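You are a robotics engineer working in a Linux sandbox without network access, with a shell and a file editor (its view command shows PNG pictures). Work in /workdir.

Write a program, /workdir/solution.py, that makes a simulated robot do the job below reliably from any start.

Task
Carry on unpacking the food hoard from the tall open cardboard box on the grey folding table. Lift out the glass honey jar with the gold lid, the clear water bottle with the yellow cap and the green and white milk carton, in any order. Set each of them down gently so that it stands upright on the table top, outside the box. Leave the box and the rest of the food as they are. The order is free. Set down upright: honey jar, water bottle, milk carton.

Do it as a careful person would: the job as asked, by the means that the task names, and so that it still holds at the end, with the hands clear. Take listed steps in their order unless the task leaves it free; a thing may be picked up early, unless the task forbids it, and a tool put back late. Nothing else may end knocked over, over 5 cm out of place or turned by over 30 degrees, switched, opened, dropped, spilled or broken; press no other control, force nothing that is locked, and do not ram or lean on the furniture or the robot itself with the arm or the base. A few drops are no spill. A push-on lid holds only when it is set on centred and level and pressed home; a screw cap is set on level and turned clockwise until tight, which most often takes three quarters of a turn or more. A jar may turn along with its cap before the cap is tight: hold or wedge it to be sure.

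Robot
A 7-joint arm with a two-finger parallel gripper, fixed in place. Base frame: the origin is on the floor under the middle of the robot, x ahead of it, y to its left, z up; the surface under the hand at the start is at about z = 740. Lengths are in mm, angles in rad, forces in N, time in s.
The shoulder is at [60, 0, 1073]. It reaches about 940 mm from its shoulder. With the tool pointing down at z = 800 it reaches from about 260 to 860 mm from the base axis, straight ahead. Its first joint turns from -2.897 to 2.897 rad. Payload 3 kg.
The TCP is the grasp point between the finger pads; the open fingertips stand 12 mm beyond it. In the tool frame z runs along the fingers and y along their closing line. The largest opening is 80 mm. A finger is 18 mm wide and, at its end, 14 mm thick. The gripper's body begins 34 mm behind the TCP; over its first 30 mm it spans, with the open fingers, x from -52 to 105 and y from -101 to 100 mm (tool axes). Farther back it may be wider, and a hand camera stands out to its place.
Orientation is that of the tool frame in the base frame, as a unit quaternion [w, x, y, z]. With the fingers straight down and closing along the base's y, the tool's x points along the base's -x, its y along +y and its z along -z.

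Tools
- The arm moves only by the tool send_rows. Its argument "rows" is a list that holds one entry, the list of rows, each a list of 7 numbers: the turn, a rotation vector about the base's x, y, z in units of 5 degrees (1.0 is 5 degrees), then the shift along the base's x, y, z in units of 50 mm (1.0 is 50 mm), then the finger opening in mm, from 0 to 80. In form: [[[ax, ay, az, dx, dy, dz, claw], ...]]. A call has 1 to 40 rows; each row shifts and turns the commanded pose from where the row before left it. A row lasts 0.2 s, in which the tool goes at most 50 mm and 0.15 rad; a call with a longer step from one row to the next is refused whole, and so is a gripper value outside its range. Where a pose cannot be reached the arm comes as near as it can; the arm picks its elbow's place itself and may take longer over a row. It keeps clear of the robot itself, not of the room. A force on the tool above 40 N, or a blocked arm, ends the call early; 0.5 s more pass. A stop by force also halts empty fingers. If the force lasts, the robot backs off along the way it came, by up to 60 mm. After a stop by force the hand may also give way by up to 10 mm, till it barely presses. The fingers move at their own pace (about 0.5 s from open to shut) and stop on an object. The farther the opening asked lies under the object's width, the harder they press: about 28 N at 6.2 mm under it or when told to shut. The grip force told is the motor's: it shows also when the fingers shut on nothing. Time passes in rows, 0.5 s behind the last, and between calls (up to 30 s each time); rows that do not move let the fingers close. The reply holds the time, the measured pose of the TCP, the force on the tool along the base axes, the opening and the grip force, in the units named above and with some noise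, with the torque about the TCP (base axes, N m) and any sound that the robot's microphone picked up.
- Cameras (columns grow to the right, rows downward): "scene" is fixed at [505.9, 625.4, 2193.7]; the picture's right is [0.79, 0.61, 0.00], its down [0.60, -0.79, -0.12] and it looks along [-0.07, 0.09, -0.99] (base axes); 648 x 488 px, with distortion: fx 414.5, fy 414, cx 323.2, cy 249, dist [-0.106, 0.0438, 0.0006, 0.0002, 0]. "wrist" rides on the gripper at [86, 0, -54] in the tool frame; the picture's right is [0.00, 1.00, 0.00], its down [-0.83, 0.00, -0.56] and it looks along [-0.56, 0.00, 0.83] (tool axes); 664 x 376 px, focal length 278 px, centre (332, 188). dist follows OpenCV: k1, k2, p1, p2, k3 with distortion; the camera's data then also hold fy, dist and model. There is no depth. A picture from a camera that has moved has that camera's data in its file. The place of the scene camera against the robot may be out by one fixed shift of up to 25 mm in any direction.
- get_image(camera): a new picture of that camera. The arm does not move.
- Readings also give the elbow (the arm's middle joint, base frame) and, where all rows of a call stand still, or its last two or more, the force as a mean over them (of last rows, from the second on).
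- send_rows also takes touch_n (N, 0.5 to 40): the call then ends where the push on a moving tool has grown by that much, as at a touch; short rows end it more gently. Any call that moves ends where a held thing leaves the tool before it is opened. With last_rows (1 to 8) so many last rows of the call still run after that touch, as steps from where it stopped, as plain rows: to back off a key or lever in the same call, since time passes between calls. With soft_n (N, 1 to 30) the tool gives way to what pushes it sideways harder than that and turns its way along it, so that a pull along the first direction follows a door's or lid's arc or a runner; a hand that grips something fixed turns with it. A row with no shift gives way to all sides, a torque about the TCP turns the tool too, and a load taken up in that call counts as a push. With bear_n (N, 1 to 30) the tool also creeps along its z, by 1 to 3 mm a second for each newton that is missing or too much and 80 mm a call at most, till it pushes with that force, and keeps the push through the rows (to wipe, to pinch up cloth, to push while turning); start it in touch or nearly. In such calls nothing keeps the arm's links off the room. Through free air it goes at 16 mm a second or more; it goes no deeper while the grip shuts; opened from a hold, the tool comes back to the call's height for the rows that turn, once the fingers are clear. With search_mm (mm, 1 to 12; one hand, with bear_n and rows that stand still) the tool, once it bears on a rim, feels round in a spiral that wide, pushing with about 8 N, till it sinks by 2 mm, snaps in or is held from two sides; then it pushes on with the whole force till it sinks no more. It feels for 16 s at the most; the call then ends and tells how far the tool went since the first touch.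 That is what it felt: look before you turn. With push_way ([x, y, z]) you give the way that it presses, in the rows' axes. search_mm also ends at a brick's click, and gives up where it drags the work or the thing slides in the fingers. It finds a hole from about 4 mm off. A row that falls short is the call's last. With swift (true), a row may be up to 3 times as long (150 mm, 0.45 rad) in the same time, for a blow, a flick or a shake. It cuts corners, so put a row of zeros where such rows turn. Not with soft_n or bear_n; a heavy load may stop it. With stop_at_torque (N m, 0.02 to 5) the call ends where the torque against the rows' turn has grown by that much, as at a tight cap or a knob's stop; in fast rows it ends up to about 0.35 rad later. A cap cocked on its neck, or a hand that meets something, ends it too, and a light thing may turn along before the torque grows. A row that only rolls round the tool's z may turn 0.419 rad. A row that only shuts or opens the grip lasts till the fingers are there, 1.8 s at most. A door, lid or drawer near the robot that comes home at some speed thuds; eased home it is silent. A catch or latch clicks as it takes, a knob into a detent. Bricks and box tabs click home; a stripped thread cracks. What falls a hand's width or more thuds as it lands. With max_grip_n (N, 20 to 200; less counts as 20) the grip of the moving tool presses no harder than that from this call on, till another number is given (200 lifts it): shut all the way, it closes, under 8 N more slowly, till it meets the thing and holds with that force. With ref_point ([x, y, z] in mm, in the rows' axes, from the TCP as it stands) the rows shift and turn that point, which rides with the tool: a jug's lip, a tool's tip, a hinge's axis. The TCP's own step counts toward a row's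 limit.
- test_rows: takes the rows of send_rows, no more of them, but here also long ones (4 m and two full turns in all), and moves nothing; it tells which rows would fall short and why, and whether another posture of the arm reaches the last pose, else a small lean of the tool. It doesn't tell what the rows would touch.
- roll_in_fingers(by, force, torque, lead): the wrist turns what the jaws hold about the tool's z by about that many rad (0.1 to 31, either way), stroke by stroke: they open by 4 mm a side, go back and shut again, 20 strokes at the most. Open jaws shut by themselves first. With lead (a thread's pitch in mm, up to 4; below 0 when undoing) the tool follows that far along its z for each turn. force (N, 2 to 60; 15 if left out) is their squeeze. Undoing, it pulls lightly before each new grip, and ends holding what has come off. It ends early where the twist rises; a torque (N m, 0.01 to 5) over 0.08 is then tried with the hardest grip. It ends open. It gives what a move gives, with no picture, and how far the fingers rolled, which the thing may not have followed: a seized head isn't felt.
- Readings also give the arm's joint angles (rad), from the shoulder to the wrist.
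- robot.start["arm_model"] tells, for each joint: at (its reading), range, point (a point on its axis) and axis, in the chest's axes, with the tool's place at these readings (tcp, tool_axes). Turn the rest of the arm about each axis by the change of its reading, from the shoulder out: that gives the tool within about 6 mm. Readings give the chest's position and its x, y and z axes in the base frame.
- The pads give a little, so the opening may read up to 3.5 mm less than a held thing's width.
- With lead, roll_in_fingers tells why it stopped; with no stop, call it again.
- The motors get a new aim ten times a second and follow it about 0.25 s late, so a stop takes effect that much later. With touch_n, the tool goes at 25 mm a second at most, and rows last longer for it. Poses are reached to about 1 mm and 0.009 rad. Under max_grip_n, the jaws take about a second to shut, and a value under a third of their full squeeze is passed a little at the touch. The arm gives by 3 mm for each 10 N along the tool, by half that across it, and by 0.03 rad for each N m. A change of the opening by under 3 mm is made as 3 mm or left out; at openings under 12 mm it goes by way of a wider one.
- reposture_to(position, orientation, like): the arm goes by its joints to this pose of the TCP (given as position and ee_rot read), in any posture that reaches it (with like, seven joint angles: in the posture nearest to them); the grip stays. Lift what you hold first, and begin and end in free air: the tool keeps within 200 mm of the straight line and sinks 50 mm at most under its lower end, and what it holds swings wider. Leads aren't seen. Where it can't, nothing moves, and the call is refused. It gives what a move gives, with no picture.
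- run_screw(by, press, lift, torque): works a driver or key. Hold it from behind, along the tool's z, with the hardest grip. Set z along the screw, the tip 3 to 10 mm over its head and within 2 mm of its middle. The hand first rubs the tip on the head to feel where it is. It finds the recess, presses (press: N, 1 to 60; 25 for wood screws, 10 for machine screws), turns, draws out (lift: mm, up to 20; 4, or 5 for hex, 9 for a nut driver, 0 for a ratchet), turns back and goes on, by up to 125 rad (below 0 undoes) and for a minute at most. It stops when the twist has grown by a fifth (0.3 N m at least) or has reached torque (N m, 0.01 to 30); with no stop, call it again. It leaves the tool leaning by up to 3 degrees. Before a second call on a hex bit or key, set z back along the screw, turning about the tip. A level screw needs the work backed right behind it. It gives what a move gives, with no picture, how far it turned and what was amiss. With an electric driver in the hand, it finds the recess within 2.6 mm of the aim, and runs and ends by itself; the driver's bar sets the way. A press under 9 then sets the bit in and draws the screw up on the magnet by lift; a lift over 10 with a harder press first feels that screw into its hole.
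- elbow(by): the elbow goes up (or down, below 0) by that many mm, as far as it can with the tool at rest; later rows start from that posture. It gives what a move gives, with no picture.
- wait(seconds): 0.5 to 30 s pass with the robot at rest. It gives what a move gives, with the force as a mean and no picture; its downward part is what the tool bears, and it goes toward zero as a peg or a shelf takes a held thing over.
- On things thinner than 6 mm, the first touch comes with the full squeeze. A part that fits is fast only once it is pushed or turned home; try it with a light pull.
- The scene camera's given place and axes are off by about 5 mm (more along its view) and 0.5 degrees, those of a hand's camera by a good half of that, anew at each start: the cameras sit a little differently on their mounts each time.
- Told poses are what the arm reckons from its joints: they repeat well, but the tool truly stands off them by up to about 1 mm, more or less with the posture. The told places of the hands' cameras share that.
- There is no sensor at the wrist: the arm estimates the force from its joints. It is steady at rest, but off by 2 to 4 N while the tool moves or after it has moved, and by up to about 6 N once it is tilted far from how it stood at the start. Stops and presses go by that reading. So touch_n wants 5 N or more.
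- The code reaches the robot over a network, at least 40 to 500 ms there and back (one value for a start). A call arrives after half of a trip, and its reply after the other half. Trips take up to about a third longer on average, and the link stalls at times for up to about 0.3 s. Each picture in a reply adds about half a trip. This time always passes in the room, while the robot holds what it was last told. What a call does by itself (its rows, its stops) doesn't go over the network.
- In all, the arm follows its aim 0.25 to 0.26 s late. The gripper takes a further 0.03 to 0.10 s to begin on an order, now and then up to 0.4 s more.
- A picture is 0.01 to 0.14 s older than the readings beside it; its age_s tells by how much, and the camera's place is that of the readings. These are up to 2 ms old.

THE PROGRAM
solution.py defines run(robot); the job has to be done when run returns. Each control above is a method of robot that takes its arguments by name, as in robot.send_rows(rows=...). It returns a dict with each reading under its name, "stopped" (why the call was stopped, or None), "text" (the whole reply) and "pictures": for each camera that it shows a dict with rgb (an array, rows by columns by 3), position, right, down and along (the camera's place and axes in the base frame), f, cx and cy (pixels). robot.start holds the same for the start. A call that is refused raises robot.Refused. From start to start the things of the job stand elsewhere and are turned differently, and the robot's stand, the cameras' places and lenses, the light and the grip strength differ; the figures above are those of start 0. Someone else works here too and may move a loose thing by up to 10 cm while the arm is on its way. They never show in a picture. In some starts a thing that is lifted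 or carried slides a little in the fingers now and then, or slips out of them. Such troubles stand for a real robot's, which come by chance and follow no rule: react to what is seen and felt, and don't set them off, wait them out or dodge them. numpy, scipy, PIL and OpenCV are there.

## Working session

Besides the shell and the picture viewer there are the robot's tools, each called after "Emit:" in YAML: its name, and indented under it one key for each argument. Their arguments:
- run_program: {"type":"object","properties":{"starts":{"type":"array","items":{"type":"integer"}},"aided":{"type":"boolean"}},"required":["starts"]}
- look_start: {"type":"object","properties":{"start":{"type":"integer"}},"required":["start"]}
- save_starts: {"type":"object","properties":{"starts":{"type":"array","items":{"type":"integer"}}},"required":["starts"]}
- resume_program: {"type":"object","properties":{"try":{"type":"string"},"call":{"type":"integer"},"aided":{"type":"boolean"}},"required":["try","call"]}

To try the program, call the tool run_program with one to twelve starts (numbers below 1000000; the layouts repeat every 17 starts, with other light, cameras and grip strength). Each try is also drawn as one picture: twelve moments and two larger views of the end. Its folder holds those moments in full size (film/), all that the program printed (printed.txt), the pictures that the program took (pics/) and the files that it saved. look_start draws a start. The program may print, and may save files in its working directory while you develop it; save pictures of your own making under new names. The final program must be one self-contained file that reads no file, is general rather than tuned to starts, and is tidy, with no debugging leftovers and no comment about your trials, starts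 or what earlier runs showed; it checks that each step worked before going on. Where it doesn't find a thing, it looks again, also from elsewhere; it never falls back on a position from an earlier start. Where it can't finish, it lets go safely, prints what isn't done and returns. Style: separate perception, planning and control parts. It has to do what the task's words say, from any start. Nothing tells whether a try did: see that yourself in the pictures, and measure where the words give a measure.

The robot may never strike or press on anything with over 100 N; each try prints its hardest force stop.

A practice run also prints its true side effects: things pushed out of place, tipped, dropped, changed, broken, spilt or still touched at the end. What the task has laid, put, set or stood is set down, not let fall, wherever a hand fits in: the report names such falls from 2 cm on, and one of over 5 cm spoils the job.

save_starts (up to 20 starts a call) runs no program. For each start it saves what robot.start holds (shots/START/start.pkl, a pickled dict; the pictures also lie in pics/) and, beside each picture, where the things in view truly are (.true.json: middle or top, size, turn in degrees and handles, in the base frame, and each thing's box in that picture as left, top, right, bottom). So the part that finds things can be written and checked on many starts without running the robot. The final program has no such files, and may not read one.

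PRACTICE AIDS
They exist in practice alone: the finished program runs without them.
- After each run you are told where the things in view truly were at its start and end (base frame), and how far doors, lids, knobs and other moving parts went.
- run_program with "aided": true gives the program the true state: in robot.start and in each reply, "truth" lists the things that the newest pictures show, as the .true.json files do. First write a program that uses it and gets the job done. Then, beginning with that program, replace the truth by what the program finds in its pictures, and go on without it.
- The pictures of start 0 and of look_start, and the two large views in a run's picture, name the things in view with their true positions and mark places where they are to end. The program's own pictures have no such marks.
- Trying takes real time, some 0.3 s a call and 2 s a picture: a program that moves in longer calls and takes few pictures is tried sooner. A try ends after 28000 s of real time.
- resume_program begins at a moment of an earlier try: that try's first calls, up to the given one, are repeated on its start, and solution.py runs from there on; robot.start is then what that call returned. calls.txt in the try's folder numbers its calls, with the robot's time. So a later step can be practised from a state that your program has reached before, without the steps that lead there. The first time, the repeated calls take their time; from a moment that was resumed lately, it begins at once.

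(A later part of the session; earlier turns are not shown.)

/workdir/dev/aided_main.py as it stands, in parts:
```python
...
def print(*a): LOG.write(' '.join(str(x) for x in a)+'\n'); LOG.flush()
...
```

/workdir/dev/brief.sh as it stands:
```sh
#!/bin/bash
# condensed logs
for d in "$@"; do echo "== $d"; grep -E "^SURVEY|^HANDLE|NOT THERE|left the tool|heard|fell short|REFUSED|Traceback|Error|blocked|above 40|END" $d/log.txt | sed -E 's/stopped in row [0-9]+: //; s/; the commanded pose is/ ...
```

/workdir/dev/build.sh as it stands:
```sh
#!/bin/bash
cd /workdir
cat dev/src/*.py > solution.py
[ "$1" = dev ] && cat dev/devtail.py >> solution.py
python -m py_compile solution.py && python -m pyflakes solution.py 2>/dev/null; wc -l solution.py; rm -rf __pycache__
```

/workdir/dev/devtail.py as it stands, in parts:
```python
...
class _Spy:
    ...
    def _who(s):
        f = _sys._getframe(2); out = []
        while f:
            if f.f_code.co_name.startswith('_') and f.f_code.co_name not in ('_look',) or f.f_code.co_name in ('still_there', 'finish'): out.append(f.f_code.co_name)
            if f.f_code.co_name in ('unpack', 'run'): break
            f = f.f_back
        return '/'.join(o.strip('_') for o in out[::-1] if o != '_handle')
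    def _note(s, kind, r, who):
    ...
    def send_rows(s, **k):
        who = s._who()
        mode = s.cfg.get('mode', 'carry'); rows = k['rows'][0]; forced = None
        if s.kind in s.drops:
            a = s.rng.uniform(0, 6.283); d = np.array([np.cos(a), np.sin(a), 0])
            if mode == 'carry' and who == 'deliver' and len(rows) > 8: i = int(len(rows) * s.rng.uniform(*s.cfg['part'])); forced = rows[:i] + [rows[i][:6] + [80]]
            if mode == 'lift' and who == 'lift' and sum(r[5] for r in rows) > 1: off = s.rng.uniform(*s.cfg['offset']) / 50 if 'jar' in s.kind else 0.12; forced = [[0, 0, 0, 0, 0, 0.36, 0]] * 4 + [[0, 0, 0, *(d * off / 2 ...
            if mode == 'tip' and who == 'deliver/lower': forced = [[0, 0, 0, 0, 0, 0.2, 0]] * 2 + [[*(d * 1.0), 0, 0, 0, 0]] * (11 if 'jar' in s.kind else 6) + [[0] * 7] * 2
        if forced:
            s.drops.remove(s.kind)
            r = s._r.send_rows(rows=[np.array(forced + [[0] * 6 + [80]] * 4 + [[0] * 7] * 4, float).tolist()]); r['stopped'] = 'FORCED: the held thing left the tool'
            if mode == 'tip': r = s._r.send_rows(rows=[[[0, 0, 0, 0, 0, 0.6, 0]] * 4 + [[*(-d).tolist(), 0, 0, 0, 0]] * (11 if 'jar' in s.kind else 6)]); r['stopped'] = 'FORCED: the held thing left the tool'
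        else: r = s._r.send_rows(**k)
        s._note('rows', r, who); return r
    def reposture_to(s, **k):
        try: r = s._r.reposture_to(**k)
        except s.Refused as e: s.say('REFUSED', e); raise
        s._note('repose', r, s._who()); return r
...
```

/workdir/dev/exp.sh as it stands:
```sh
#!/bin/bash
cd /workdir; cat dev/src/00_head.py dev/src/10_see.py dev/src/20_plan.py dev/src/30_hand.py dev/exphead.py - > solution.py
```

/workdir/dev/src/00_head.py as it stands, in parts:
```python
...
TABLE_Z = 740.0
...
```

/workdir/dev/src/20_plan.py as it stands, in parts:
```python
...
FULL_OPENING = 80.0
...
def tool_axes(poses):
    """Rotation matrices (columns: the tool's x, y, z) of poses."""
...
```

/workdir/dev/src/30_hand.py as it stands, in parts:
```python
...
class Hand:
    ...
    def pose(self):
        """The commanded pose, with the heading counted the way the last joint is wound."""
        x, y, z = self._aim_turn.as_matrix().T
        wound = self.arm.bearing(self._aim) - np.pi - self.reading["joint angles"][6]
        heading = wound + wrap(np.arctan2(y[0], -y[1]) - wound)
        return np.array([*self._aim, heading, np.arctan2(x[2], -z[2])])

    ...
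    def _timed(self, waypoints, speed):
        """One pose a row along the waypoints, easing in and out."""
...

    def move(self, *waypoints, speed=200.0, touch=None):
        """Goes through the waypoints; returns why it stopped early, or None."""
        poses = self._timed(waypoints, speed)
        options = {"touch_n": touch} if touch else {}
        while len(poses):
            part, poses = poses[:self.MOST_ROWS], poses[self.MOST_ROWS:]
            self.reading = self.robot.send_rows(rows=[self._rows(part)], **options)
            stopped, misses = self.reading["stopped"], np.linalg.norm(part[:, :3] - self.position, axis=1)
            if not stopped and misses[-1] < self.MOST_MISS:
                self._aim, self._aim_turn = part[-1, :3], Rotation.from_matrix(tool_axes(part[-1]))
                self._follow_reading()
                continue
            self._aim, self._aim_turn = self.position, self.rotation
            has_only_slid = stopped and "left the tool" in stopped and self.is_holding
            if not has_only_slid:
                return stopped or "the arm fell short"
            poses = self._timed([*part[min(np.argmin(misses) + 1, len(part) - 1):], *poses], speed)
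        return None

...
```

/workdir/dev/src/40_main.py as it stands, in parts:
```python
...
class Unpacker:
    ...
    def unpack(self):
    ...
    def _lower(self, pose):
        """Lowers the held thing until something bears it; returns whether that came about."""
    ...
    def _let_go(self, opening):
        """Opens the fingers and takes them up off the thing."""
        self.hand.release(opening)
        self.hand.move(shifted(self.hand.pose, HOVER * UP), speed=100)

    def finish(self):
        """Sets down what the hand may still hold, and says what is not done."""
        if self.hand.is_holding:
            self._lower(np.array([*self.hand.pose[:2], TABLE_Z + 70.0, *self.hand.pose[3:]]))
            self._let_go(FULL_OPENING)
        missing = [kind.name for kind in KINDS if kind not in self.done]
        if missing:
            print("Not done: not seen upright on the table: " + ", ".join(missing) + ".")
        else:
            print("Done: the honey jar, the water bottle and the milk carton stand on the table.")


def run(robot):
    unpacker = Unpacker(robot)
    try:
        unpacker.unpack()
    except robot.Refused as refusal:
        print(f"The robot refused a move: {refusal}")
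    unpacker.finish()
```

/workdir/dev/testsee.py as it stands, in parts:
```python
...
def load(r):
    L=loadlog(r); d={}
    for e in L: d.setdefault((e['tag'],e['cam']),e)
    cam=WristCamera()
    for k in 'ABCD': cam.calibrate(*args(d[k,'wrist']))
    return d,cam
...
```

```bash
cd /workdir; for f in runs/0{13,16,18,20,26,27,33,35,36}_*/log.txt; do awk -v f=$f '/^HANDLE/{h=$2" "$3} (/left the tool/ && !/FORCED/) || /passed its limit/ {print substr(f,6,14), h, $0}' $f; done | sed -E 's/F \[[^]]*\] q3 \S+//; s/stopped in row//; s/; the commanded pose is//' | cut -c1-210
```

```text
013_start13/lo honey jar   36 lift rows t82 [500.4, 448.8, 1122.9] o 0.0 g 20.9   jar rel [   0   -2 -112] foot 963 tilt 0  6: the held thing left the tool 
016_start12/lo milk carton   99 lift rows t174 [635.6, -80.0, 1138.9] o 0.0 g 32.2   car rel [  -4    0 -184] foot 853 tilt 0  6: the held thing left the tool 
016_start17/lo water bottle   29 deliver rows t56 [366.8, 681.2, 985.1] o 0.0 g 30.9   bot rel [   1   -8 -138] foot 740 tilt 1  27: the held thing left the tool
018_start24/lo honey jar   26 deliver rows t51 [160.8, 720.1, 1020.2] o 58.8 g 38.1   jar rel [  2   0 -42] foot 926 tilt 6  17: the held thing left the tool
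020_start37/lo honey jar   28 lift rows t55 [223.6, -811.5, 1125.7] o 0.0 g 16.3   jar rel [   0    0 -115] foot 963 tilt 0  5: the held thing left the tool 
020_start37/lo milk carton   121 lift rows t261 [244.3, -641.7, 1136.7] o 0.0 g 16.5   car rel [   3   -1 -182] foot 853 tilt 0  7: the held thing left the tool 
020_start40/lo honey jar   29 lift rows t57 [611.4, 629.9, 1143.8] o 0.0 g 27.3   jar rel [   1  -27 -133] foot 963 tilt 0  7: the held thing left the tool  heard: thud
033_start12/lo honey jar   48 lift rows t82 [644.1, 99.7, 1135.1] o 28.5 g 0.0   jar rel [  -9    1 -124] foot 963 tilt 0  7: the held thing left the tool  heard: thud
033_start7/log honey jar   129 lift rows t280 [396.0, 599.6, 1145.0] o 0.0 g 15.9   jar rel [  16   -1 -140] foot 942 tilt 22  6: the held thing left the tool 
036_start13/lo honey jar   35 lift rows t77 [500.7, 449.5, 1110.9] o 0.0 g 20.2   jar rel [   0    0 -100] foot 963 tilt 0  5: the held thing left the tool 
036_start13/lo honey jar   64 lift rows t146 [500.4, 450.0, 1124.9] o 0.0 g 19.7   jar rel [ -12    9 -114] foot 963 tilt 0  6: the held thing left the tool 
036_start13/lo honey jar   93 lift rows t214 [487.1, 459.8, 1128.0] o 0.0 g 20.7   jar rel [  -5    2 -117] foot 963 tilt 0  6: the held thing left the tool 
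036_start13/lo milk carton   255 lift rows t620 [608.7, 314.7, 1062.0] o 60.1 g 0.1   car rel [  -3    2 -107] foot 853 tilt 0  4: the force on the tool passed its limit at 40 N (the 
```

```bash
cd /workdir; ls runs/036_start13 runs/036_start13/film; sed -n '250,260p' runs/036_start13/calls.txt | cut -c1-400; python - <<'E'
import pickle,numpy as np
from dev.data import *
L=pickle.load(open('runs/036_start13/log.pkl','rb'))
for e in L:
    T={t['name']:t for t in e['truth'] or []}
    if 'cardboard box lid' in T: print(e['n'],e['tag'][-25:],T['cardboard box lid'].get('centre'), T.get('tuck flap',{}).get('centre'), end=' | ')
print()
L=pickle.load(open('runs/036_start10/log.pkl','rb'))
for e in L:
    T={t['name']:t for t in e['truth'] or []}
    if 'cardboard box lid' in T: print(e['n'],e['tag'][-25:],T['cardboard box lid'].get('centre'), T.get('tuck flap',{}).get('centre'), end=' | ')
E
```

```text
runs/036_start13:
calls.txt
film
film.png
joints.pkl
log.pkl
log.txt
pics
printed.txt
solution.py

runs/036_start13/film:
00_0s.png
01_15s.png
02_52s.png
03_83s.png
04_133s.png
05_166s.png
06_237s.png
07_305s.png
08_425s.png
09_528s.png
10_692s.png
11_753s.png
250 603.2 s get_image
251 607.2 s send_rows
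252 607.6 s get_image
253 609.7 s send_rows
254 614.6 s send_rows
255 616.4 s send_rows
256 618.3 s send_rows
257 619.9 s send_rows
258 622.0 s send_rows
259 623.8 s send_rows
260 630.1 s send_rows
1 ey/survey_box/box_guesses [447.0, 295.0, 1029.0] [390.0, 248.0, 1047.0] | 3 survey/survey_box [447.0, 295.0, 1029.0] [390.0, 248.0, 1047.0] | 5 rvey/survey_box/box_views [447.0, 295.0, 1029.0] [390.0, 248.0, 1047.0] | 7 rvey/survey_box/box_views [447.0, 295.0, 1029.0] [390.0, 248.0, 1047.0] | 8 survey/survey_table [447.0, 295.0, 1029.0] [390.0, 248.0, 1047.0] | 14 /survey_table/table_views [447.0, 295.0, 1029.0] None | 24 survey/survey_box [447.0, 295.0, 1029.0] [390.0, 248.0, 1047.0] | 26 rvey/survey_box/box_views [447.0, 295.0, 1029.0] [390.0, 248.0, 1047.0] | 28 rvey/survey_box/box_views [447.0, 295.0, 1029.0] [390.0, 248.0, 1047.0] | 30 e/still_there/still_there [447.0, 295.0, 1029.0] [390.0, 248.0, 1047.0] | 43 /survey_table/table_views [447.0, 295.0, 1029.0] None | 53 survey/survey_box [447.0, 295.0, 1029.0] [390.0, 248.0, 1047.0] | 55 rvey/survey_box/box_views [447.0, 295.0, 1029.0] [390.0, 248.0, 1047.0] | 57 rvey/survey_box/box_views [447.0, 295.0, 1029.0] [390.0, 248.0, 1047.0] | 59 e/still_there/still_there [447.0, 295.0, 1029.0] [390.0, 248.0, 1047.0] | 72 /survey_table/table_views [447.0, 295.0, 1028.0] None | 82 survey/survey_box [447.0, 295.0, 1028.0] [390.0, 248.0, 1047.0] | 84 rvey/survey_box/box_views [447.0, 295.0, 1028.0] [390.0, 248.0, 1047.0] | 86 rvey/survey_box/box_views [447.0, 295.0, 1028.0] [390.0, 248.0, 1047.0] | 88 e/still_there/still_there [447.0, 295.0, 1028.0] [390.0, 248.0, 1047.0] | 101 /survey_table/table_views [447.0, 295.0, 1028.0] None | 111 survey/survey_box [447.0, 295.0, 1028.0] [390.0, 248.0, 1047.0] | 113 rvey/survey_box/box_views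 [447.0, 295.0, 1028.0] [390.0, 248.0, 1047.0] | 115 rvey/survey_box/box_views [447.0, 295.0, 1028.0] [390.0, 248.0, 1047.0] | 117 e/still_there/still_there [447.0, 295.0, 1028.0] [390.0, 248.0, 1047.0] | 133 /survey_table/table_views [447.0, 295.0, 1025.0] None | 143 survey/survey_box [447.0, 295.0, 1025.0] [391.0, 248.0, 1039.0] | 145 rvey/survey_box/box_views [447.0, 295.0, 1025.0] [391.0, 248.0, 1039.0] | 147 rvey/survey_box/box_views [447.0, 295.0, 1025.0] [391.0, 248.0, 1039.0] | 149 things/astray/table_views [447.0, 295.0, 1025.0] [391.0, 248.0, 1039.0] | 151 things/astray/table_views [447.0, 295.0, 1025.0] [391.0, 248.0, 1039.0] | 153 e/still_there/still_there [447.0, 295.0, 1025.0] [391.0, 248.0, 1039.0] | 169 /survey_table/table_views [447.0, 295.0, 1025.0] None | 179 survey/survey_box [447.0, 295.0, 1025.0] [391.0, 248.0, 1039.0] | 181 rvey/survey_box/box_views [447.0, 295.0, 1025.0] [391.0, 248.0, 1039.0] | 183 rvey/survey_box/box_views [447.0, 295.0, 1025.0] [391.0, 248.0, 1039.0] | 185 e/still_there/still_there [447.0, 295.0, 1025.0] [391.0, 248.0, 1039.0] | 203 /survey_table/table_views [447.0, 295.0, 1024.0] None | 213 survey/survey_box [447.0, 295.0, 1024.0] [391.0, 248.0, 1039.0] | 215 rvey/survey_box/box_views [447.0, 295.0, 1024.0] [391.0, 248.0, 1039.0] | 217 rvey/survey_box/box_views [447.0, 295.0, 1024.0] [391.0, 248.0, 1039.0] | 219 e/still_there/still_there [447.0, 295.0, 1024.0] [391.0, 248.0, 1039.0] | 234 /survey_table/table_views [447.0, 295.0, 1024.0] None | 244 survey/survey_box [447.0, 295.0, 1024.0] [391.0, 248.0, 1039.0] | 246 rvey/survey_box/box_views [447.0, 295.0, 1024.0] [391.0, 248.0, 1039.0] | 248 rvey/survey_box/box_views [447.0, 295.0, 1024.0] [391.0, 248.0, 1039.0] | 250 e/still_there/still_there [447.0, 295.0, 1024.0] [391.0, 248.0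, 1039.0] | 266 /survey_table/table_views [447.0, 295.0, 1024.0] None | 276 survey/survey_box [447.0, 295.0, 1024.0] [391.0, 248.0, 1038.0] | 278 rvey/survey_box/box_views [447.0, 295.0, 1024.0] [391.0, 248.0, 1038.0] | 280 rvey/survey_box/box_views [447.0, 295.0, 1024.0] [391.0, 248.0, 1038.0] | 282 e/still_there/still_there [447.0, 295.0, 1024.0] [391.0, 248.0, 1038.0] | 298 /survey_table/table_views [447.0, 295.0, 1024.0] None | 308 survey/survey_box [447.0, 295.0, 1024.0] [391.0, 248.0, 1038.0] | 310 rvey/survey_box/box_views [447.0, 295.0, 1024.0] [391.0, 248.0, 1038.0] | 312 rvey/survey_box/box_views [447.0, 295.0, 1024.0] [391.0, 248.0, 1038.0] | 
1 ey/survey_box/box_guesses [508.0, 20.0, 1029.0] [435.0, 27.0, 1047.0] | 3 survey/survey_box [508.0, 20.0, 1029.0] [435.0, 27.0, 1047.0] | 5 rvey/survey_box/box_views [508.0, 20.0, 1029.0] [435.0, 27.0, 1047.0] | 7 rvey/survey_box/box_views [508.0, 20.0, 1029.0] [435.0, 27.0, 1047.0] | 8 survey/survey_table [508.0, 20.0, 1029.0] [435.0, 27.0, 1047.0] | 10 /survey_table/table_views [508.0, 20.0, 1029.0] None | 12 /survey_table/table_views [508.0, 20.0, 1029.0] [435.0, 27.0, 1047.0] | 14 /survey_table/table_views [508.0, 20.0, 1029.0] [435.0, 27.0, 1047.0] | 16 survey/survey_box [508.0, 20.0, 1029.0] [435.0, 27.0, 1047.0] | 18 rvey/survey_box/box_views [508.0, 20.0, 1029.0] [435.0, 27.0, 1047.0] | 20 rvey/survey_box/box_views [508.0, 20.0, 1029.0] [435.0, 27.0, 1047.0] | 22 e/still_there/still_there [508.0, 20.0, 1029.0] [435.0, 27.0, 1047.0] | 38 /survey_table/table_views [519.0, 20.0, 994.0] [448.0, 27.0, 974.0] | 40 /survey_table/table_views [519.0, 20.0, 994.0] None | 42 survey/survey_box [519.0, 20.0, 994.0] [448.0, 27.0, 974.0] | 44 rvey/survey_box/box_views [519.0, 20.0, 994.0] [448.0, 27.0, 974.0] | 46 rvey/survey_box/box_views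 [519.0, 20.0, 994.0] [448.0, 27.0, 974.0] | 48 e/still_there/still_there [519.0, 20.0, 994.0] [448.0, 27.0, 974.0] | 
```

```bash
cd /workdir; python - <<'E'
from dev.sub import sub
sub('dev/src/30_hand.py',[
('''    def move(self, *waypoints, speed=200.0, touch=None):
        """Goes through the waypoints; returns why it stopped early, or None."""
        poses = self._timed(waypoints, speed)
        options = {"touch_n": touch} if touch else {}
        while len(poses):
''','''    def _level(self):
        """Levels the closing line, should a stop have left it aslant."""
        level = Rotation.from_matrix(tool_axes(self.pose))
        turn = (level * self._aim_turn.inv()).as_rotvec() / self.ROW_TURN
        if np.linalg.norm(turn) > 0.25:
            count = min(int(np.linalg.norm(turn)) + 2, self.MOST_ROWS)
            self.reading = self.robot.send_rows(rows=[[[*(turn / count).tolist(), 0, 0, 0, self.claw]] * count])
            self._aim_turn = level

    def move(self, *waypoints, speed=200.0, touch=None):
        """Goes through the waypoints; returns why it stopped early, or None."""
        poses = self._timed(waypoints, speed)
        options = {"touch_n": touch} if touch else {}
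        while len(poses):
            self._level()
'''),
])
sub('dev/src/40_main.py',[
('''    def finish(self):
        """Sets down what the hand may still hold, and says what is not done."""
        if self.hand.is_holding:
            self._lower(np.array([*self.hand.pose[:2], TABLE_Z + 70.0, *self.hand.pose[3:]]))
            self._let_go(FULL_OPENING)
        missing''','''    def free_hand(self):
        """Sets down what the hand may still hold."""
        if self.hand.is_holding:
            self._lower(np.array([*self.hand.pose[:2], TABLE_Z + 70.0, *self.hand.pose[3:]]))
            self._let_go(FULL_OPENING)

    def report(self):
        missing'''),
('''    try:
        unpacker.unpack()
    except robot.Refused as refusal:
        print(f"The robot refused a move: {refusal}")
    unpacker.finish()''','''    for step in (unpacker.unpack, unpacker.free_hand):
        try:
            step()
        except robot.Refused as refusal:
            print(f"The robot refused a move: {refusal}")
    unpacker.report()'''),
])
sub('dev/devtail.py',[
('''            if mode == 'tip' and who == 'deliver/lower': forced = [[0, 0, 0, 0, 0, 0.2, 0]] * 2 + [[*(d * 1.0), 0, 0, 0, 0]] * (11 if 'jar' in s.kind else 6) + [[0] * 7] * 2
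''','''            if mode == 'tip' and who == 'deliver/lower':
                s.drops.remove(s.kind); p = s.last['position']; b = np.arctan2(p[1], p[0] - 60) + s.rng.uniform(-0.5, 0.5)
                rot = lambda r: Rotation.from_quat(np.roll(r['ee_rot'], -1)); R0 = rot(s.last)
                ax = np.array([np.sin(b), -np.cos(b), 0]) * (1 if 'jar' in s.kind or s.rng.uniform() < 0.5 else -0.8)
                go = lambda rows: s._r.send_rows(rows=[np.array(rows, float).tolist()])
                go([[*ax, 0, 0, -0.05 if 'jar' in s.kind else -0.12, 0]] * (11 if 'jar' in s.kind else 6)); go([[0] * 6 + [80]] * 6)
                r = go([[0, 0, 0, 0, 0, 0.6, 80]] * 4); back = (R0 * rot(r).inv()).as_rotvec() / np.radians(5)
                r = go([[*(back / 12), 0, 0, 0, 0]] * 12); r['stopped'] = 'FORCED: the held thing left the tool'
                s._note('rows', r, who); return r
'''),
('''            if mode == 'tip': r = s._r.send_rows(rows=[[[0, 0, 0, 0, 0, 0.6, 0]] * 4 + [[*(-d).tolist(), 0, 0, 0, 0]] * (11 if 'jar' in s.kind else 6)]); r['stopped'] = 'FORCED: the held thing left the tool'
''',''),
("('still_there', 'finish')","('still_there', 'free_hand')"),
])
E
dev/build.sh dev
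```

```text
1606 solution.py
```

Emit:
run_program:
  starts: [10,0,8]
  aided: true

```text
start 10: the program ran to its end; ended at 407 s after 220 calls; force stops 0; side effects: hoard box lid was changed; picture: runs/037_start10/film.png
truly, at the start (base frame, mm): honey jar middle [655.0, 90.0, 1011.0], turned 180.0 degrees; folding table top [890.0, 155.0, 740.0], turned 180.0 degrees; water bottle middle [675.0, -27.0, 960.0], turned 180.0 degrees; long life milk carton middle [635.0, -96.0, 955.0], turned 180.0 degrees; tuck flap middle [435.0, 27.0, 1047.0], turned to 3.0 degrees (shut 0.0, open 90.0); cardboard box lid middle [508.0, 20.0, 1029.0], turned to 180.1 degrees (shut 0.0, open 180.0); lid middle [635.0, -96.0, 1054.0], turned 180.0 degrees; lid middle [675.0, -27.0, 1063.0], turned 180.0 degrees; lid middle [655.0, 90.0, 1056.0], turned 180.0 degrees; locking tab middle [736.0, 13.0, 1001.0], turned to -0.0 degrees (shut 0.0, open 90.0); locking tongue middle [748.0, 13.0, 1017.0], turned to -6.0 degrees (shut 0.0, open 60.0)
truly, at the end (base frame, mm): honey jar middle [499.0, 419.0, 788.0], turned -166.0 degrees; folding table top [890.0, 155.0, 740.0], turned 180.0 degrees; water bottle middle [779.0, 279.0, 846.0], turned -176.0 degrees; long life milk carton middle [679.0, 400.0, 841.0], turned 168.0 degrees; locking tongue middle [748.0, 12.0, 1017.0], turned to -6.0 degrees (shut 0.0, open 60.0); locking tab middle [736.0, 12.0, 1001.0], turned to -0.1 degrees (shut 0.0, open 90.0); cardboard box lid middle [522.0, 20.0, 990.0], turned to 215.0 degrees (shut 0.0, open 180.0); tuck flap middle [451.0, 27.0, 964.0], turned to 1.6 degrees (shut 0.0, open 90.0); can of kidney beans middle [662.0, 91.0, 908.0], turned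 -70.0 degrees; tall cardboard box middle [650.0, 14.0, 885.0], turned 180.0 degrees; trail meal pouch middle [650.0, 33.0, 838.0], turned -180.0 degrees; can of tomatoes middle [636.0, -96.0, 798.0], turned -180.0 degrees; can of tomatoes middle [676.0, -27.0, 798.0], turned -180.0 degrees; can of kidney beans middle [662.0, 91.0, 798.0], turned -140.0 degrees; lid middle [779.0, 279.0, 950.0], turned -176.0 degrees
truly, parts that move: tuck flap turns from 0 (shut) to 90 (open) degrees: 3 at the start, 1.6 to 3 on the way, 1.6 at the end; cardboard box lid turns from 0 (shut) to 180 (open) degrees: 180.1 at the start, 180.1 to 215 on the way, 215 at the end; locking tab turns from 0 (shut) to 90 (open) degrees: -0 at the start, -0.1 to -0 on the way, -0.1 at the end; locking tongue turns from 0 (shut) to 60 (open) degrees: -6 at the start, -6 to -6 on the way, -6 at the end
The honey jar slipped out of the fingers; looking for it.
The honey jar slipped out of the fingers; looking for it.
The water bottle slipped out of the fingers; looking for it.
The milk carton slipped out of the fingers; looking for it.
Done: the honey jar, the water bottle and the milk carton stand on the table.

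start 0: the program ran to its end; ended at 415 s after 214 calls; force stops 0; side effects: hoard box tuck was changed; picture: runs/037_start0/film.png
truly, at the start (base frame, mm): honey jar middle [519.0, 479.0, 1011.0], turned -135.0 degrees; folding table top [555.0, 774.0, 740.0], turned -135.0 degrees; water bottle middle [616.0, 410.0, 960.0], turned -135.0 degrees; long life milk carton middle [636.0, 333.0, 955.0], turned -135.0 degrees; tuck flap middle [408.0, 278.0, 1047.0], turned to 3.0 degrees (shut 0.0, open 90.0); cardboard box lid middle [464.0, 325.0, 1029.0], turned to 180.1 degrees (shut 0.0, open 180.0); lid middle [519.0, 479.0, 1056.0], turned -135.0 degrees; lid middle [616.0, 410.0, 1063.0], turned -135.0 degrees; lid middle [636.0, 333.0, 1054.0], turned -135.0 degrees; can of kidney beans middle [523.0, 484.0, 908.0], turned -25.0 degrees
truly, at the end (base frame, mm): honey jar middle [136.0, 717.0, 788.0], turned -142.0 degrees; folding table top [555.0, 774.0, 740.0], turned -135.0 degrees; water bottle middle [306.0, 824.0, 846.0], turned -152.0 degrees; long life milk carton middle [359.0, 678.0, 841.0], turned -114.0 degrees; cardboard box lid middle [468.0, 329.0, 1049.0], turned to 162.6 degrees (shut 0.0, open 180.0); tuck flap middle [414.0, 286.0, 1089.0], turned to 17.5 degrees (shut 0.0, open 90.0); locking tongue middle [642.0, 490.0, 1017.0], turned to -6.0 degrees (shut 0.0, open 60.0); locking tab middle [633.0, 482.0, 1001.0], turned to -0.1 degrees (shut 0.0, open 90.0); can of kidney beans middle [525.0, 485.0, 908.0], turned -25.0 degrees; tall cardboard box middle [571.0, 423.0, 885.0], turned -135.0 degrees; lid middle [359.0, 678.0, 941.0], turned -114.0 degrees; trail meal pouch middle [558.0, 436.0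, 838.0], turned -135.0 degrees; can of kidney beans middle [526.0, 486.0, 798.0], turned -95.0 degrees; can of tomatoes middle [618.0, 411.0, 798.0], turned -135.0 degrees; can of tomatoes middle [638.0, 334.0, 798.0], turned -135.0 degrees
truly, parts that move: tuck flap turns from 0 (shut) to 90 (open) degrees: 3 at the start, -0.2 to 17.5 on the way, 17.5 at the end; cardboard box lid turns from 0 (shut) to 180 (open) degrees: 180.1 at the start, 162.3 to 183.9 on the way, 162.6 at the end; locking tongue turns from 0 (shut) to 60 (open) degrees: -6 at the start, -6 to -6 on the way, -6 at the end; locking tab turns from 0 (shut) to 90 (open) degrees: -0 at the start, -0.1 to -0 on the way, -0.1 at the end
The honey jar slipped out of the fingers; looking for it.
The water bottle slipped out of the fingers; looking for it.
The milk carton slipped out of the fingers; looking for it.
Done: the honey jar, the water bottle and the milk carton stand on the table.

start 8: the program ran to its end; ended at 341 s after 154 calls; force stops 0; side effects: none; picture: runs/037_start8/film.png
truly, at the start (base frame, mm): honey jar middle [438.0, 560.0, 1011.0], turned -135.0 degrees; folding table top [555.0, 774.0, 740.0], turned -135.0 degrees; water bottle middle [534.0, 491.0, 960.0], turned -135.0 degrees; long life milk carton middle [555.0, 414.0, 955.0], turned -135.0 degrees; tuck flap middle [326.0, 360.0, 1047.0], turned to 3.0 degrees (shut 0.0, open 90.0); cardboard box lid middle [383.0, 406.0, 1029.0], turned to 180.1 degrees (shut 0.0, open 180.0); lid middle [438.0, 560.0, 1056.0], turned -135.0 degrees; lid middle [555.0, 414.0, 1054.0], turned -135.0 degrees; lid middle [534.0, 491.0, 1063.0], turned -135.0 degrees
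truly, at the end (base frame, mm): honey jar middle [19.0, 619.0, 788.0], turned -112.0 degrees; folding table top [555.0, 774.0, 740.0], turned -135.0 degrees; water bottle middle [132.0, 729.0, 846.0], turned -143.0 degrees; long life milk carton middle [278.0, 741.0, 841.0], turned -151.0 degrees; cardboard box lid middle [383.0, 406.0, 1028.0], turned to 180.4 degrees (shut 0.0, open 180.0); tuck flap middle [326.0, 359.0, 1047.0], turned to 3.0 degrees (shut 0.0, open 90.0); locking tongue middle [558.0, 571.0, 1017.0], turned to -6.0 degrees (shut 0.0, open 60.0); locking tab middle [549.0, 562.0, 1001.0], turned to -0.1 degrees (shut 0.0, open 90.0); can of kidney beans middle [441.0, 565.0, 908.0], turned -25.0 degrees; tall cardboard box middle [487.0, 503.0, 885.0], turned -135.0 degrees; lid middle [278.0, 741.0, 941.0], turned -151.0 degrees; trail meal pouch middle [474.0, 516.0, 838.0], turned -135.0 degrees; can of kidney beans middle [441.0, 565.0, 798.0], turned -95.0 degrees; lid middle [132.0, 729.0, 950.0], turned -143.0 degrees; can of tomatoes middle [534.0, 492.0, 798.0], turned -135.0 degrees; can of tomatoes middle [555.0, 414.0, 798.0], turned -135.0 degrees
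truly, parts that move: tuck flap turns from 0 (shut) to 90 (open) degrees: 3 at the start, 3 to 3 on the way, 3 at the end; cardboard box lid turns from 0 (shut) to 180 (open) degrees: 180.1 at the start, 180.1 to 180.4 on the way, 180.4 at the end; locking tongue turns from 0 (shut) to 60 (open) degrees: -6 at the start, -6 to -6 on the way, -6 at the end; locking tab turns from 0 (shut) to 90 (open) degrees: -0 at the start, -0.1 to -0 on the way, -0.1 at the end
The honey jar slipped out of the fingers; looking for it.
Done: the honey jar, the water bottle and the milk carton stand on the table.
```

```bash
cd /workdir; dev/brief.sh runs/037_start*; cat > dev/lidwatch.py <<'E'
import pickle,sys
for r in sys.argv[1:]:
    last=None; prev=None; print(r)
    for e in pickle.load(open(r+'/log.pkl','rb')):
        T={t['name']:t for t in e['truth'] or []}
        if 'cardboard box lid' in T:
            c=T['cardboard box lid']['centre']
            if last is not None and max(abs(a-b) for a,b in zip(c,last))>1.5: print('  lid moved between calls',prev,e['n'],e['tag'][-30:],last,c)
            last=c; prev=e['n']
E
python dev/lidwatch.py runs/037_start*
```

```text
== runs/037_start0
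SURVEY t27 ('in', ['jar [-0.4 -0.2 -0.9]', 'bot [-0.1  0.3 -0.3]', 'car [ 0.8 -0.4 -0. ]'], 'out', [], 3, 'lamp', 0)
HANDLE honey jar [ 518.6  478.8 1034.1] h -15 lean 0 open 80.0 short 0.0 rim False place [280. 640. 812.] merit 49
  29 deliver/lower rows t67 [279.6, 639.1, 942.6] o 0.0 g 22.4 F [-0.2, -0.6, -1.2] q3 0.7  jar rel [ -12   10 -168] foot 738 tilt 90 FORCED: the held thing left the tool
SURVEY t94 ('in', ['bot [ 0.2  0.5 -0.5]', 'car [ 0.4 -0.3 -0. ]'], 'out', ['jar LIES [-3.2 -4.3  0. ] yaw 54'], 3, 'lamp', 0)
HANDLE water bottle [ 618.   411.4 1049.4] h 0 lean 5 open 42.0 short 0.0 rim False place [400. 720. 937.] merit 46
  57 deliver/lower rows t136 [399.3, 718.0, 1058.6] o 0.0 g 21.9 F [-0.4, -1.5, 0.5] q3 -0.1  bot rel [ -13   -7 -213] foot 740 tilt 0 FORCED: the held thing left the tool
SURVEY t168 ('in', ['car [ 0.4 -0.6 -0.6]'], 'out', ['jar LIES [-0.6 -4.3  0. ] yaw 54', 'bot [-0.3 -0.3 -0. ]'], 3, 'lamp', 0)
HANDLE water bottle [385.4 710.  936.9] h 0 lean 15 open 55.0 short 0.0 rim False place [300.  800.  936.9] merit 48
SURVEY t235 ('in', ['car [ 0.7 -0.7 -0.5]'], 'out', ['jar LIES [-3.3 -4.4  0. ] yaw 54', 'bot [-0.2 -0.2 -0. ]'], 3, 'lamp', 0)
HANDLE honey jar [243.2 615.1 778. ] h -19 lean 10 open 80.0 short 0.0 rim False place [140. 720. 829.] merit 50
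SURVEY t292 ('in', ['car [ 0.5 -0.6 -0.2]'], 'out', ['jar [-0.9  0.  -0. ]', 'bot [-0.3 -1.5 -0.1]'], 3, 'lamp', 0)
HANDLE-EASE milk carton [ 638.5  333.4 1042.8] h 15 lean 0 open 80.0 short 14.0 rim True place [360. 680. 917.] merit 46
SURVEY t333 ('in', ['car [-0.  -1.  -0.2]'], 'out', ['jar [-0.6  0.2 -0. ]', 'bot [-0.  -1.8 -0.1]'], 3, 'lamp', 0)
HANDLE milk carton [ 628.   344.  1029.8] h 13 lean 0 open 72.0 short 1.0 rim False place [360. 680. 917.] merit 46
  168 lift rows t348 [628.2, 343.7, 1138.8] o 0.0 g 19.3 F [-0.5, -1.1, 1.7] q3 -0.1  car rel [  -5    5 -184] foot 853 tilt 0 the held thing left the tool 
SURVEY t365 ('in', ['car [ 0.1 -0.7 -0.1]'], 'out', ['jar [-0.7  0.1 -0. ]', 'bot [-0.3 -1.4 -0.1]'], 3, 'lamp', 0)
HANDLE milk carton [ 623.1  348.3 1029.9] h 11 lean 0 open 80.0 short 1.0 rim False place [360. 680. 917.] merit 46
SURVEY t415 ('in', [], 'out', ['jar [-1.  -0.2 -0. ]', 'bot [-0.2 -1.6 -0.1]', 'car [-0.8 -1.  -0. ]'], 3, 'lamp', 0)
END t 415.2
== runs/037_start10
SURVEY t25 ('in', ['jar [ 1.8  1.1 -1.1]', 'bot [ 1.3  0.5 -0.7]', 'car [ 1.1  0.2 -0.6]'], 'out', [], 3, 'lamp', 2)
HANDLE honey jar [ 656.8   91.1 1033.9] h 0 lean 0 open 80.0 short 0.0 rim False place [680. 400. 812.] merit 49
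  27 lift rows t48 [656.7, 91.7, 1132.5] o 0.0 g 19.4 F [0.0, -1.1, -1.3] q3 0.1  jar rel [  -6   -2 -122] foot 963 tilt 0 the held thing left the tool 
SURVEY t63 ('in', ['jar [ 1.6  1.7 -1.7]', 'bot [ 1.3  0.5 -0.7]', 'car [ 1.1  0.2 -0.5]'], 'out', [], 3, 'lamp', 2)
HANDLE honey jar [ 652.6   91.7 1033.3] h 0 lean 0 open 80.0 short 0.0 rim False place [680. 400. 812.] merit 49
  50 deliver/lower rows t101 [679.0, 401.7, 954.3] o 0.0 g 27.3 F [-0.8, -0.3, -0.6] q3 1.1  jar rel [  31   21 -166] foot 740 tilt 0 FORCED: the held thing left the tool
SURVEY t126 ('in', ['bot [ 0.8  0.4 -0.7]', 'car [ 0.7  0.2 -0.2]'], 'out', ['jar [0.8 1.4 0. ]'], 3, 'lamp', 2)
HANDLE honey jar [710.8 424.4 812. ] h 0 lean 0 open 80.0 short 0.0 rim False place [500. 420. 812.] merit 49
SURVEY t180 ('in', ['bot [ 0.5  0.3 -0.5]', 'car [ 0.2 -0.  -0.3]'], 'out', ['jar [1.2 1.5 0. ]'], 3, 'lamp', 2)
HANDLE water bottle [ 676.5  -26.7 1049.5] h 0 lean 0 open 42.0 short 0.0 rim False place [680. 400. 937.] merit 48
  102 deliver/lower rows t212 [677.7, 398.7, 958.7] o 0.0 g 19.4 F [-1.2, -1.3, -0.9] q3 0.1  FORCED: the held thing left the tool
SURVEY t236 ('in', ['car [ 0.2  0.3 -0.2]'], 'out', ['jar [1.2 1.9 0. ]', 'bot [ 1.5  1.8 -0. ]'], 3, 'lamp', 2)
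HANDLE water bottle [704.5 347.8 937. ] h 0 lean 0 open 55.0 short 0.0 rim False place [780. 280. 937.] merit 52
SURVEY t282 ('in', ['car [ 0.3  0.3 -0.5]'], 'out', ['jar [1.5 1.5 0. ]', 'bot [ 0.6  1.  -0. ]'], 3, 'lamp', 1)
HANDLE-EASE milk carton [ 636.3  -95.7 1043.5] h 9 lean 0 open 80.0 short 15.0 rim True place [680. 400. 917.] merit 46
SURVEY t320 ('in', ['car [ 1.   0.1 -0.1]'], 'out', ['jar [1.  1.7 0. ]', 'bot [-0.3  1.2 -0. ]'], 3, 'lamp', 2)
HANDLE milk carton [ 637.   -80.9 1029.9] h 8 lean 0 open 72.0 short 1.0 rim False place [680. 400. 917.] merit 46
  175 lift rows t336 [636.6, -81.0, 1111.0] o 0.0 g 22.8 F [-0.7, -2.2, -1.3] q3 -0.1  car rel [  -1    0 -156] foot 853 tilt 0 the held thing left the tool 
SURVEY t354 ('in', ['car [ 0.9  0.5 -0.1]'], 'out', ['jar [0.9 1.9 0. ]', 'bot [ 0.3  0.9 -0. ]'], 3, 'lamp', 2)
HANDLE milk carton [ 636.9  -80.5 1029.9] h 8 lean 0 open 72.0 short 1.0 rim False place [680. 400. 917.] merit 46
SURVEY t407 ('in', [], 'out', ['jar [1.5 1.7 0. ]', 'bot [ 0.4  0.7 -0. ]', 'car [1.4 0.5 0. ]'], 3, 'lamp', 2)
END t 406.7
== runs/037_start8
SURVEY t29 ('in', ['jar [ 0.5  0.5 -0.6]', 'bot [ 1.2  0.4 -0.1]', 'car [ 0.8 -0.6 -0.4]'], 'out', [], 3, 'lamp', 0)
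HANDLE honey jar [ 438.5  560.5 1034.4] h -30 lean 0 open 80.0 short 0.0 rim False place [160. 740. 812.] merit 49
  29 deliver/lower rows t68 [159.8, 738.9, 942.4] o 0.0 g 22.5 F [-1.6, -0.4, -0.1] q3 0.2  FORCED: the held thing left the tool
SURVEY t94 ('in', ['bot [1.2 0.2 0.1]', 'car [ 0.8 -0.8 -0.3]'], 'out', ['jar [ 1.2  1.6 -0. ]'], 3, 'lamp', 0)
HANDLE honey jar [180.2 791.4 812. ] h 0 lean 5 open 80.0 short 0.0 rim False place [ 20. 620. 812.] merit 47
SURVEY t170 ('in', ['bot [1.4 0.2 0.2]', 'car [ 1.  -0.6 -0.3]'], 'out', ['jar [ 2.1  2.9 -0. ]'], 3, 'lamp', 0)
HANDLE water bottle [ 535.2  491.  1050.2] h 0 lean 5 open 42.0 short 0.0 rim False place [120. 720. 937.] merit 46
  81 deliver/lower rows t204 [118.8, 718.1, 1002.0] o 25.9 g 29.9 F [-0.1, 0.0, -0.4] q3 0.2  bot rel [  6   6 -90] foot 802 tilt 5 FORCED: the held thing left the tool
SURVEY t244 ('in', ['car [ 0.9 -0.5 -0.2]'], 'out', ['jar [ 2.  3. -0.]', 'bot [ 0.7  1.6 -0. ]'], 3, 'lamp', 0)
HANDLE-EASE milk carton [ 555.9  413.5 1041.8] h 5 lean 0 open 80.0 short 13.0 rim True place [280. 740. 917.] merit 41
SURVEY t289 ('in', ['car [ 0.6 -0.8 -0. ]'], 'out', ['jar [ 1.9  3.  -0. ]', 'bot [ 1.1  1.5 -0. ]'], 3, 'lamp', 0)
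HANDLE milk carton [ 545.6  424.2 1030. ] h 4 lean 0 open 72.0 short 1.0 rim False place [280. 740. 917.] merit 41
SURVEY t340 ('in', [], 'out', ['jar [ 1.9  3.1 -0. ]', 'bot [ 1.4  1.7 -0. ]', 'car [ 2.1 -0.3  0. ]'], 3, 'lamp', 0)
END t 340.5
runs/037_start0
  lid moved between calls 22 34 urvey/survey_table/table_views [464.0, 325.0, 1029.0] [468.0, 329.0, 1049.0]
runs/037_start10
  lid moved between calls 43 57 urvey/survey_table/table_views [508.0, 20.0, 1029.0] [522.0, 20.0, 990.0]
runs/037_start8
```

```bash
cd /workdir; python - <<'E'
from dev.sub import sub
sub('dev/devtail.py',[
('''                go([[*ax, 0, 0, -0.05 if 'jar' in s.kind else -0.12, 0]] * (11 if 'jar' in s.kind else 6)); go([[0] * 6 + [80]] * 6)
''','''                go([[0, 0, 0, 0, 0, -0.12, 0]] * 6); go([[0] * 6 + [80]] * 6)
                tw = s.rng.uniform(0, 1.5) if 'car' not in s.kind else 0; go([[0, 0, 0, 0, 0, 0.3 if 'jar' in s.kind else 0, 80]] + [[0, 0, -tw, 0, 0, 0, 80]] * 12)
                y = Rotation.from_rotvec([0, 0, -tw * 12 * np.radians(5)]).apply(R0.apply([0, 1, 0])) * s.rng.choice([-1, 1])
                go([[0, 0, 0, *(y * (0.9 if 'jar' in s.kind else 0.3)), 80]] * (2 if 'jar' in s.kind else 6))
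'''),
])
E
echo '{"kinds":["honey jar","water bottle"],"n":2,"mode":"tip","offset":[25,45],"part":[0.4,0.8]}' > dev/drop.json; dev/build.sh dev
```

```text
1609 solution.py
```

Emit:
run_program:
  starts: [10,0,8,2]
  aided: true

```text
start 10: the program ran to its end; ended at 359 s after 181 calls; force stops 0; side effects: water tipped; picture: runs/038_start10/film.png
truly, at the start (base frame, mm): honey jar middle [655.0, 90.0, 1011.0], turned 180.0 degrees; folding table top [890.0, 155.0, 740.0], turned 180.0 degrees; water bottle middle [675.0, -27.0, 960.0], turned 180.0 degrees; long life milk carton middle [635.0, -96.0, 955.0], turned 180.0 degrees; tuck flap middle [435.0, 27.0, 1047.0], turned to 3.0 degrees (shut 0.0, open 90.0); cardboard box lid middle [508.0, 20.0, 1029.0], turned to 180.1 degrees (shut 0.0, open 180.0); lid middle [635.0, -96.0, 1054.0], turned 180.0 degrees; lid middle [675.0, -27.0, 1063.0], turned 180.0 degrees; lid middle [655.0, 90.0, 1056.0], turned 180.0 degrees; locking tab middle [736.0, 13.0, 1001.0], turned to -0.0 degrees (shut 0.0, open 90.0); locking tongue middle [748.0, 13.0, 1017.0], turned to -6.0 degrees (shut 0.0, open 60.0)
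truly, at the end (base frame, mm): honey jar middle [696.0, 442.0, 788.0], turned 159.0 degrees; folding table top [890.0, 155.0, 740.0], turned 180.0 degrees; water bottle middle [842.0, 416.0, 771.0], turned -5.0 degrees; long life milk carton middle [499.0, 399.0, 841.0], turned 178.0 degrees; lid middle [696.0, 442.0, 832.0], turned 159.0 degrees; lid middle [851.0, 519.0, 770.0], turned -5.0 degrees
truly, parts that move: tuck flap turns from 0 (shut) to 90 (open) degrees: 3 at the start, 3 to 3 on the way, 3 at the end; cardboard box lid turns from 0 (shut) to 180 (open) degrees: 180.1 at the start, 180.1 to 180.3 on the way, 180.3 at the end; locking tab turns from 0 (shut) to 90 (open) degrees: -0 at the start, -0 to -0 on the way, -0 at the end; locking tongue turns from 0 (shut) to 60 (open) degrees: -6 at the start, -6 to -6 on the way, -6 at the end
The honey jar slipped out of the fingers; looking for it.
The water bottle slipped out of the fingers; looking for it.
Not done: not seen upright on the table: water bottle.

start 0: the program ran to its end; ended at 304 s after 159 calls; force stops 1, the hardest at 40 N; side effects: none; picture: runs/038_start0/film.png
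truly, at the start (base frame, mm): honey jar middle [519.0, 479.0, 1011.0], turned -135.0 degrees; folding table top [555.0, 774.0, 740.0], turned -135.0 degrees; water bottle middle [616.0, 410.0, 960.0], turned -135.0 degrees; long life milk carton middle [636.0, 333.0, 955.0], turned -135.0 degrees; tuck flap middle [408.0, 278.0, 1047.0], turned to 3.0 degrees (shut 0.0, open 90.0); cardboard box lid middle [464.0, 325.0, 1029.0], turned to 180.1 degrees (shut 0.0, open 180.0); lid middle [519.0, 479.0, 1056.0], turned -135.0 degrees; lid middle [616.0, 410.0, 1063.0], turned -135.0 degrees; lid middle [636.0, 333.0, 1054.0], turned -135.0 degrees; can of kidney beans middle [523.0, 484.0, 908.0], turned -25.0 degrees
truly, at the end (base frame, mm): honey jar middle [160.0, 740.0, 788.0], turned -136.0 degrees; folding table top [555.0, 774.0, 740.0], turned -135.0 degrees; water bottle middle [320.0, 757.0, 846.0], turned -71.0 degrees; long life milk carton middle [280.0, 600.0, 841.0], turned -155.0 degrees; cardboard box lid middle [464.0, 325.0, 1028.0], turned to 180.5 degrees (shut 0.0, open 180.0); locking tongue middle [639.0, 489.0, 1017.0], turned to -6.0 degrees (shut 0.0, open 60.0); tuck flap middle [408.0, 278.0, 1046.0], turned to 3.0 degrees (shut 0.0, open 90.0); locking tab middle [631.0, 481.0, 1001.0], turned to -0.1 degrees (shut 0.0, open 90.0); can of kidney beans middle [523.0, 484.0, 908.0], turned -25.0 degrees; tall cardboard box middle [569.0, 421.0, 885.0], turned -135.0 degrees; lid middle [280.0, 600.0, 941.0], turned -155.0 degrees; trail meal pouch middle [556.0, 434.0, 838.0], turned -135.0 degrees; can of kidney beans middle [523.0, 484.0, 798.0], turned -95.0 degrees; lid middle [320.0, 757.0, 950.0], turned -71.0 degrees;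 can of tomatoes middle [616.0, 410.0, 798.0], turned -135.0 degrees; can of tomatoes middle [636.0, 333.0, 798.0], turned -135.0 degrees
truly, parts that move: tuck flap turns from 0 (shut) to 90 (open) degrees: 3 at the start, 3 to 3 on the way, 3 at the end; cardboard box lid turns from 0 (shut) to 180 (open) degrees: 180.1 at the start, 180.1 to 180.5 on the way, 180.5 at the end; locking tongue turns from 0 (shut) to 60 (open) degrees: -6 at the start, -6 to -6 on the way, -6 at the end; locking tab turns from 0 (shut) to 90 (open) degrees: -0 at the start, -0.1 to -0 on the way, -0.1 at the end
The honey jar slipped out of the fingers; looking for it.
Done: the honey jar, the water bottle and the milk carton stand on the table.

start 8: the program ran to its end; ended at 379 s after 177 calls; force stops 0; side effects: none; picture: runs/038_start8/film.png
truly, at the start (base frame, mm): honey jar middle [438.0, 560.0, 1011.0], turned -135.0 degrees; folding table top [555.0, 774.0, 740.0], turned -135.0 degrees; water bottle middle [534.0, 491.0, 960.0], turned -135.0 degrees; long life milk carton middle [555.0, 414.0, 955.0], turned -135.0 degrees; tuck flap middle [326.0, 360.0, 1047.0], turned to 3.0 degrees (shut 0.0, open 90.0); cardboard box lid middle [383.0, 406.0, 1029.0], turned to 180.1 degrees (shut 0.0, open 180.0); lid middle [438.0, 560.0, 1056.0], turned -135.0 degrees; lid middle [555.0, 414.0, 1054.0], turned -135.0 degrees; lid middle [534.0, 491.0, 1063.0], turned -135.0 degrees
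truly, at the end (base frame, mm): honey jar middle [99.0, 499.0, 788.0], turned -118.0 degrees; folding table top [555.0, 774.0, 740.0], turned -135.0 degrees; water bottle middle [99.0, 699.0, 846.0], turned -155.0 degrees; long life milk carton middle [259.0, 741.0, 841.0], turned -149.0 degrees; cardboard box lid middle [383.0, 406.0, 1028.0], turned to 180.4 degrees (shut 0.0, open 180.0); locking tongue middle [558.0, 571.0, 1017.0], turned to -6.0 degrees (shut 0.0, open 60.0); locking tab middle [549.0, 562.0, 1001.0], turned to -0.0 degrees (shut 0.0, open 90.0); tuck flap middle [326.0, 359.0, 1047.0], turned to 3.0 degrees (shut 0.0, open 90.0); can of kidney beans middle [441.0, 565.0, 908.0], turned -25.0 degrees; tall cardboard box middle [487.0, 503.0, 885.0], turned -135.0 degrees; trail meal pouch middle [474.0, 516.0, 838.0], turned -135.0 degrees; can of tomatoes middle [555.0, 414.0, 798.0], turned -135.0 degrees; can of tomatoes middle [534.0, 492.0, 798.0], turned -135.0 degrees; can of kidney beans middle [441.0, 565.0, 798.0], turned -95.0 degrees
truly, parts that move: tuck flap turns from 0 (shut) to 90 (open) degrees: 3 at the start, 3 to 3 on the way, 3 at the end; cardboard box lid turns from 0 (shut) to 180 (open) degrees: 180.1 at the start, 180.1 to 180.4 on the way, 180.4 at the end; locking tongue turns from 0 (shut) to 60 (open) degrees: -6 at the start, -6 to -6 on the way, -6 at the end; locking tab turns from 0 (shut) to 90 (open) degrees: -0 at the start, -0 to -0 on the way, -0 at the end
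The honey jar slipped out of the fingers; looking for it.
The water bottle slipped out of the fingers; looking for it.
Done: the honey jar, the water bottle and the milk carton stand on the table.

start 2: the program ran to its end; ended at 432 s after 207 calls; force stops 0; side effects: water tipped; picture: runs/038_start2/film.png
truly, at the start (base frame, mm): honey jar middle [-12.0, 737.0, 1011.0], turned -90.0 degrees; folding table top [-155.0, 890.0, 740.0], turned -90.0 degrees; water bottle middle [105.0, 757.0, 960.0], turned -90.0 degrees; long life milk carton middle [173.0, 717.0, 955.0], turned -90.0 degrees; tuck flap middle [51.0, 517.0, 1047.0], turned to 3.0 degrees (shut 0.0, open 90.0); cardboard box lid middle [58.0, 590.0, 1029.0], turned to 180.1 degrees (shut 0.0, open 180.0); lid middle [173.0, 717.0, 1054.0], turned -90.0 degrees; lid middle [105.0, 757.0, 1063.0], turned -90.0 degrees; lid middle [-12.0, 737.0, 1056.0], turned -90.0 degrees; locking tongue middle [65.0, 830.0, 1017.0], turned to -6.0 degrees (shut 0.0, open 60.0); locking tab middle [65.0, 818.0, 1001.0], turned to -0.0 degrees (shut 0.0, open 90.0); can of kidney beans middle [-13.0, 743.0, 908.0], turned 20.0 degrees
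truly, at the end (base frame, mm): honey jar middle [-421.0, 500.0, 788.0], turned -72.0 degrees; folding table top [-155.0, 890.0, 740.0], turned -90.0 degrees; water bottle middle [-449.0, 664.0, 772.0], turned -134.0 degrees; long life milk carton middle [-221.0, 461.0, 841.0], turned -103.0 degrees; cardboard box lid middle [58.0, 590.0, 1028.0], turned to 180.4 degrees (shut 0.0, open 180.0); tuck flap middle [51.0, 517.0, 1046.0], turned to 3.0 degrees (shut 0.0, open 90.0); locking tongue middle [65.0, 830.0, 1017.0], turned to -6.0 degrees (shut 0.0, open 60.0); locking tab middle [65.0, 818.0, 1001.0], turned to -0.1 degrees (shut 0.0, open 90.0); can of kidney beans middle [-14.0, 743.0, 908.0], turned 20.0 degrees; tall cardboard box middle [63.0, 732.0, 885.0], turned -90.0 degrees; lid middle [-221.0, 461.0, 941.0], turned -103.0 degrees; trail meal pouch middle [45.0, 732.0, 838.0], turned -90.0 degrees; can of kidney beans middle [-14.0, 744.0, 798.0], turned -50.0 degrees; can of tomatoes middle [104.0, 757.0, 798.0], turned -90.0 degrees; can of tomatoes middle [173.0, 717.0, 798.0], turned -90.0 degrees
truly, parts that move: tuck flap turns from 0 (shut) to 90 (open) degrees: 3 at the start, 3 to 3 on the way, 3 at the end; cardboard box lid turns from 0 (shut) to 180 (open) degrees: 180.1 at the start, 180.1 to 180.4 on the way, 180.4 at the end; locking tongue turns from 0 (shut) to 60 (open) degrees: -6 at the start, -6 to -6 on the way, -6 at the end; locking tab turns from 0 (shut) to 90 (open) degrees: -0 at the start, -0.1 to -0 on the way, -0.1 at the end
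The honey jar slipped out of the fingers; looking for it.
The honey jar slipped out of the fingers; looking for it.
The water bottle slipped out of the fingers; looking for it.
Not done: not seen upright on the table: water bottle.
```

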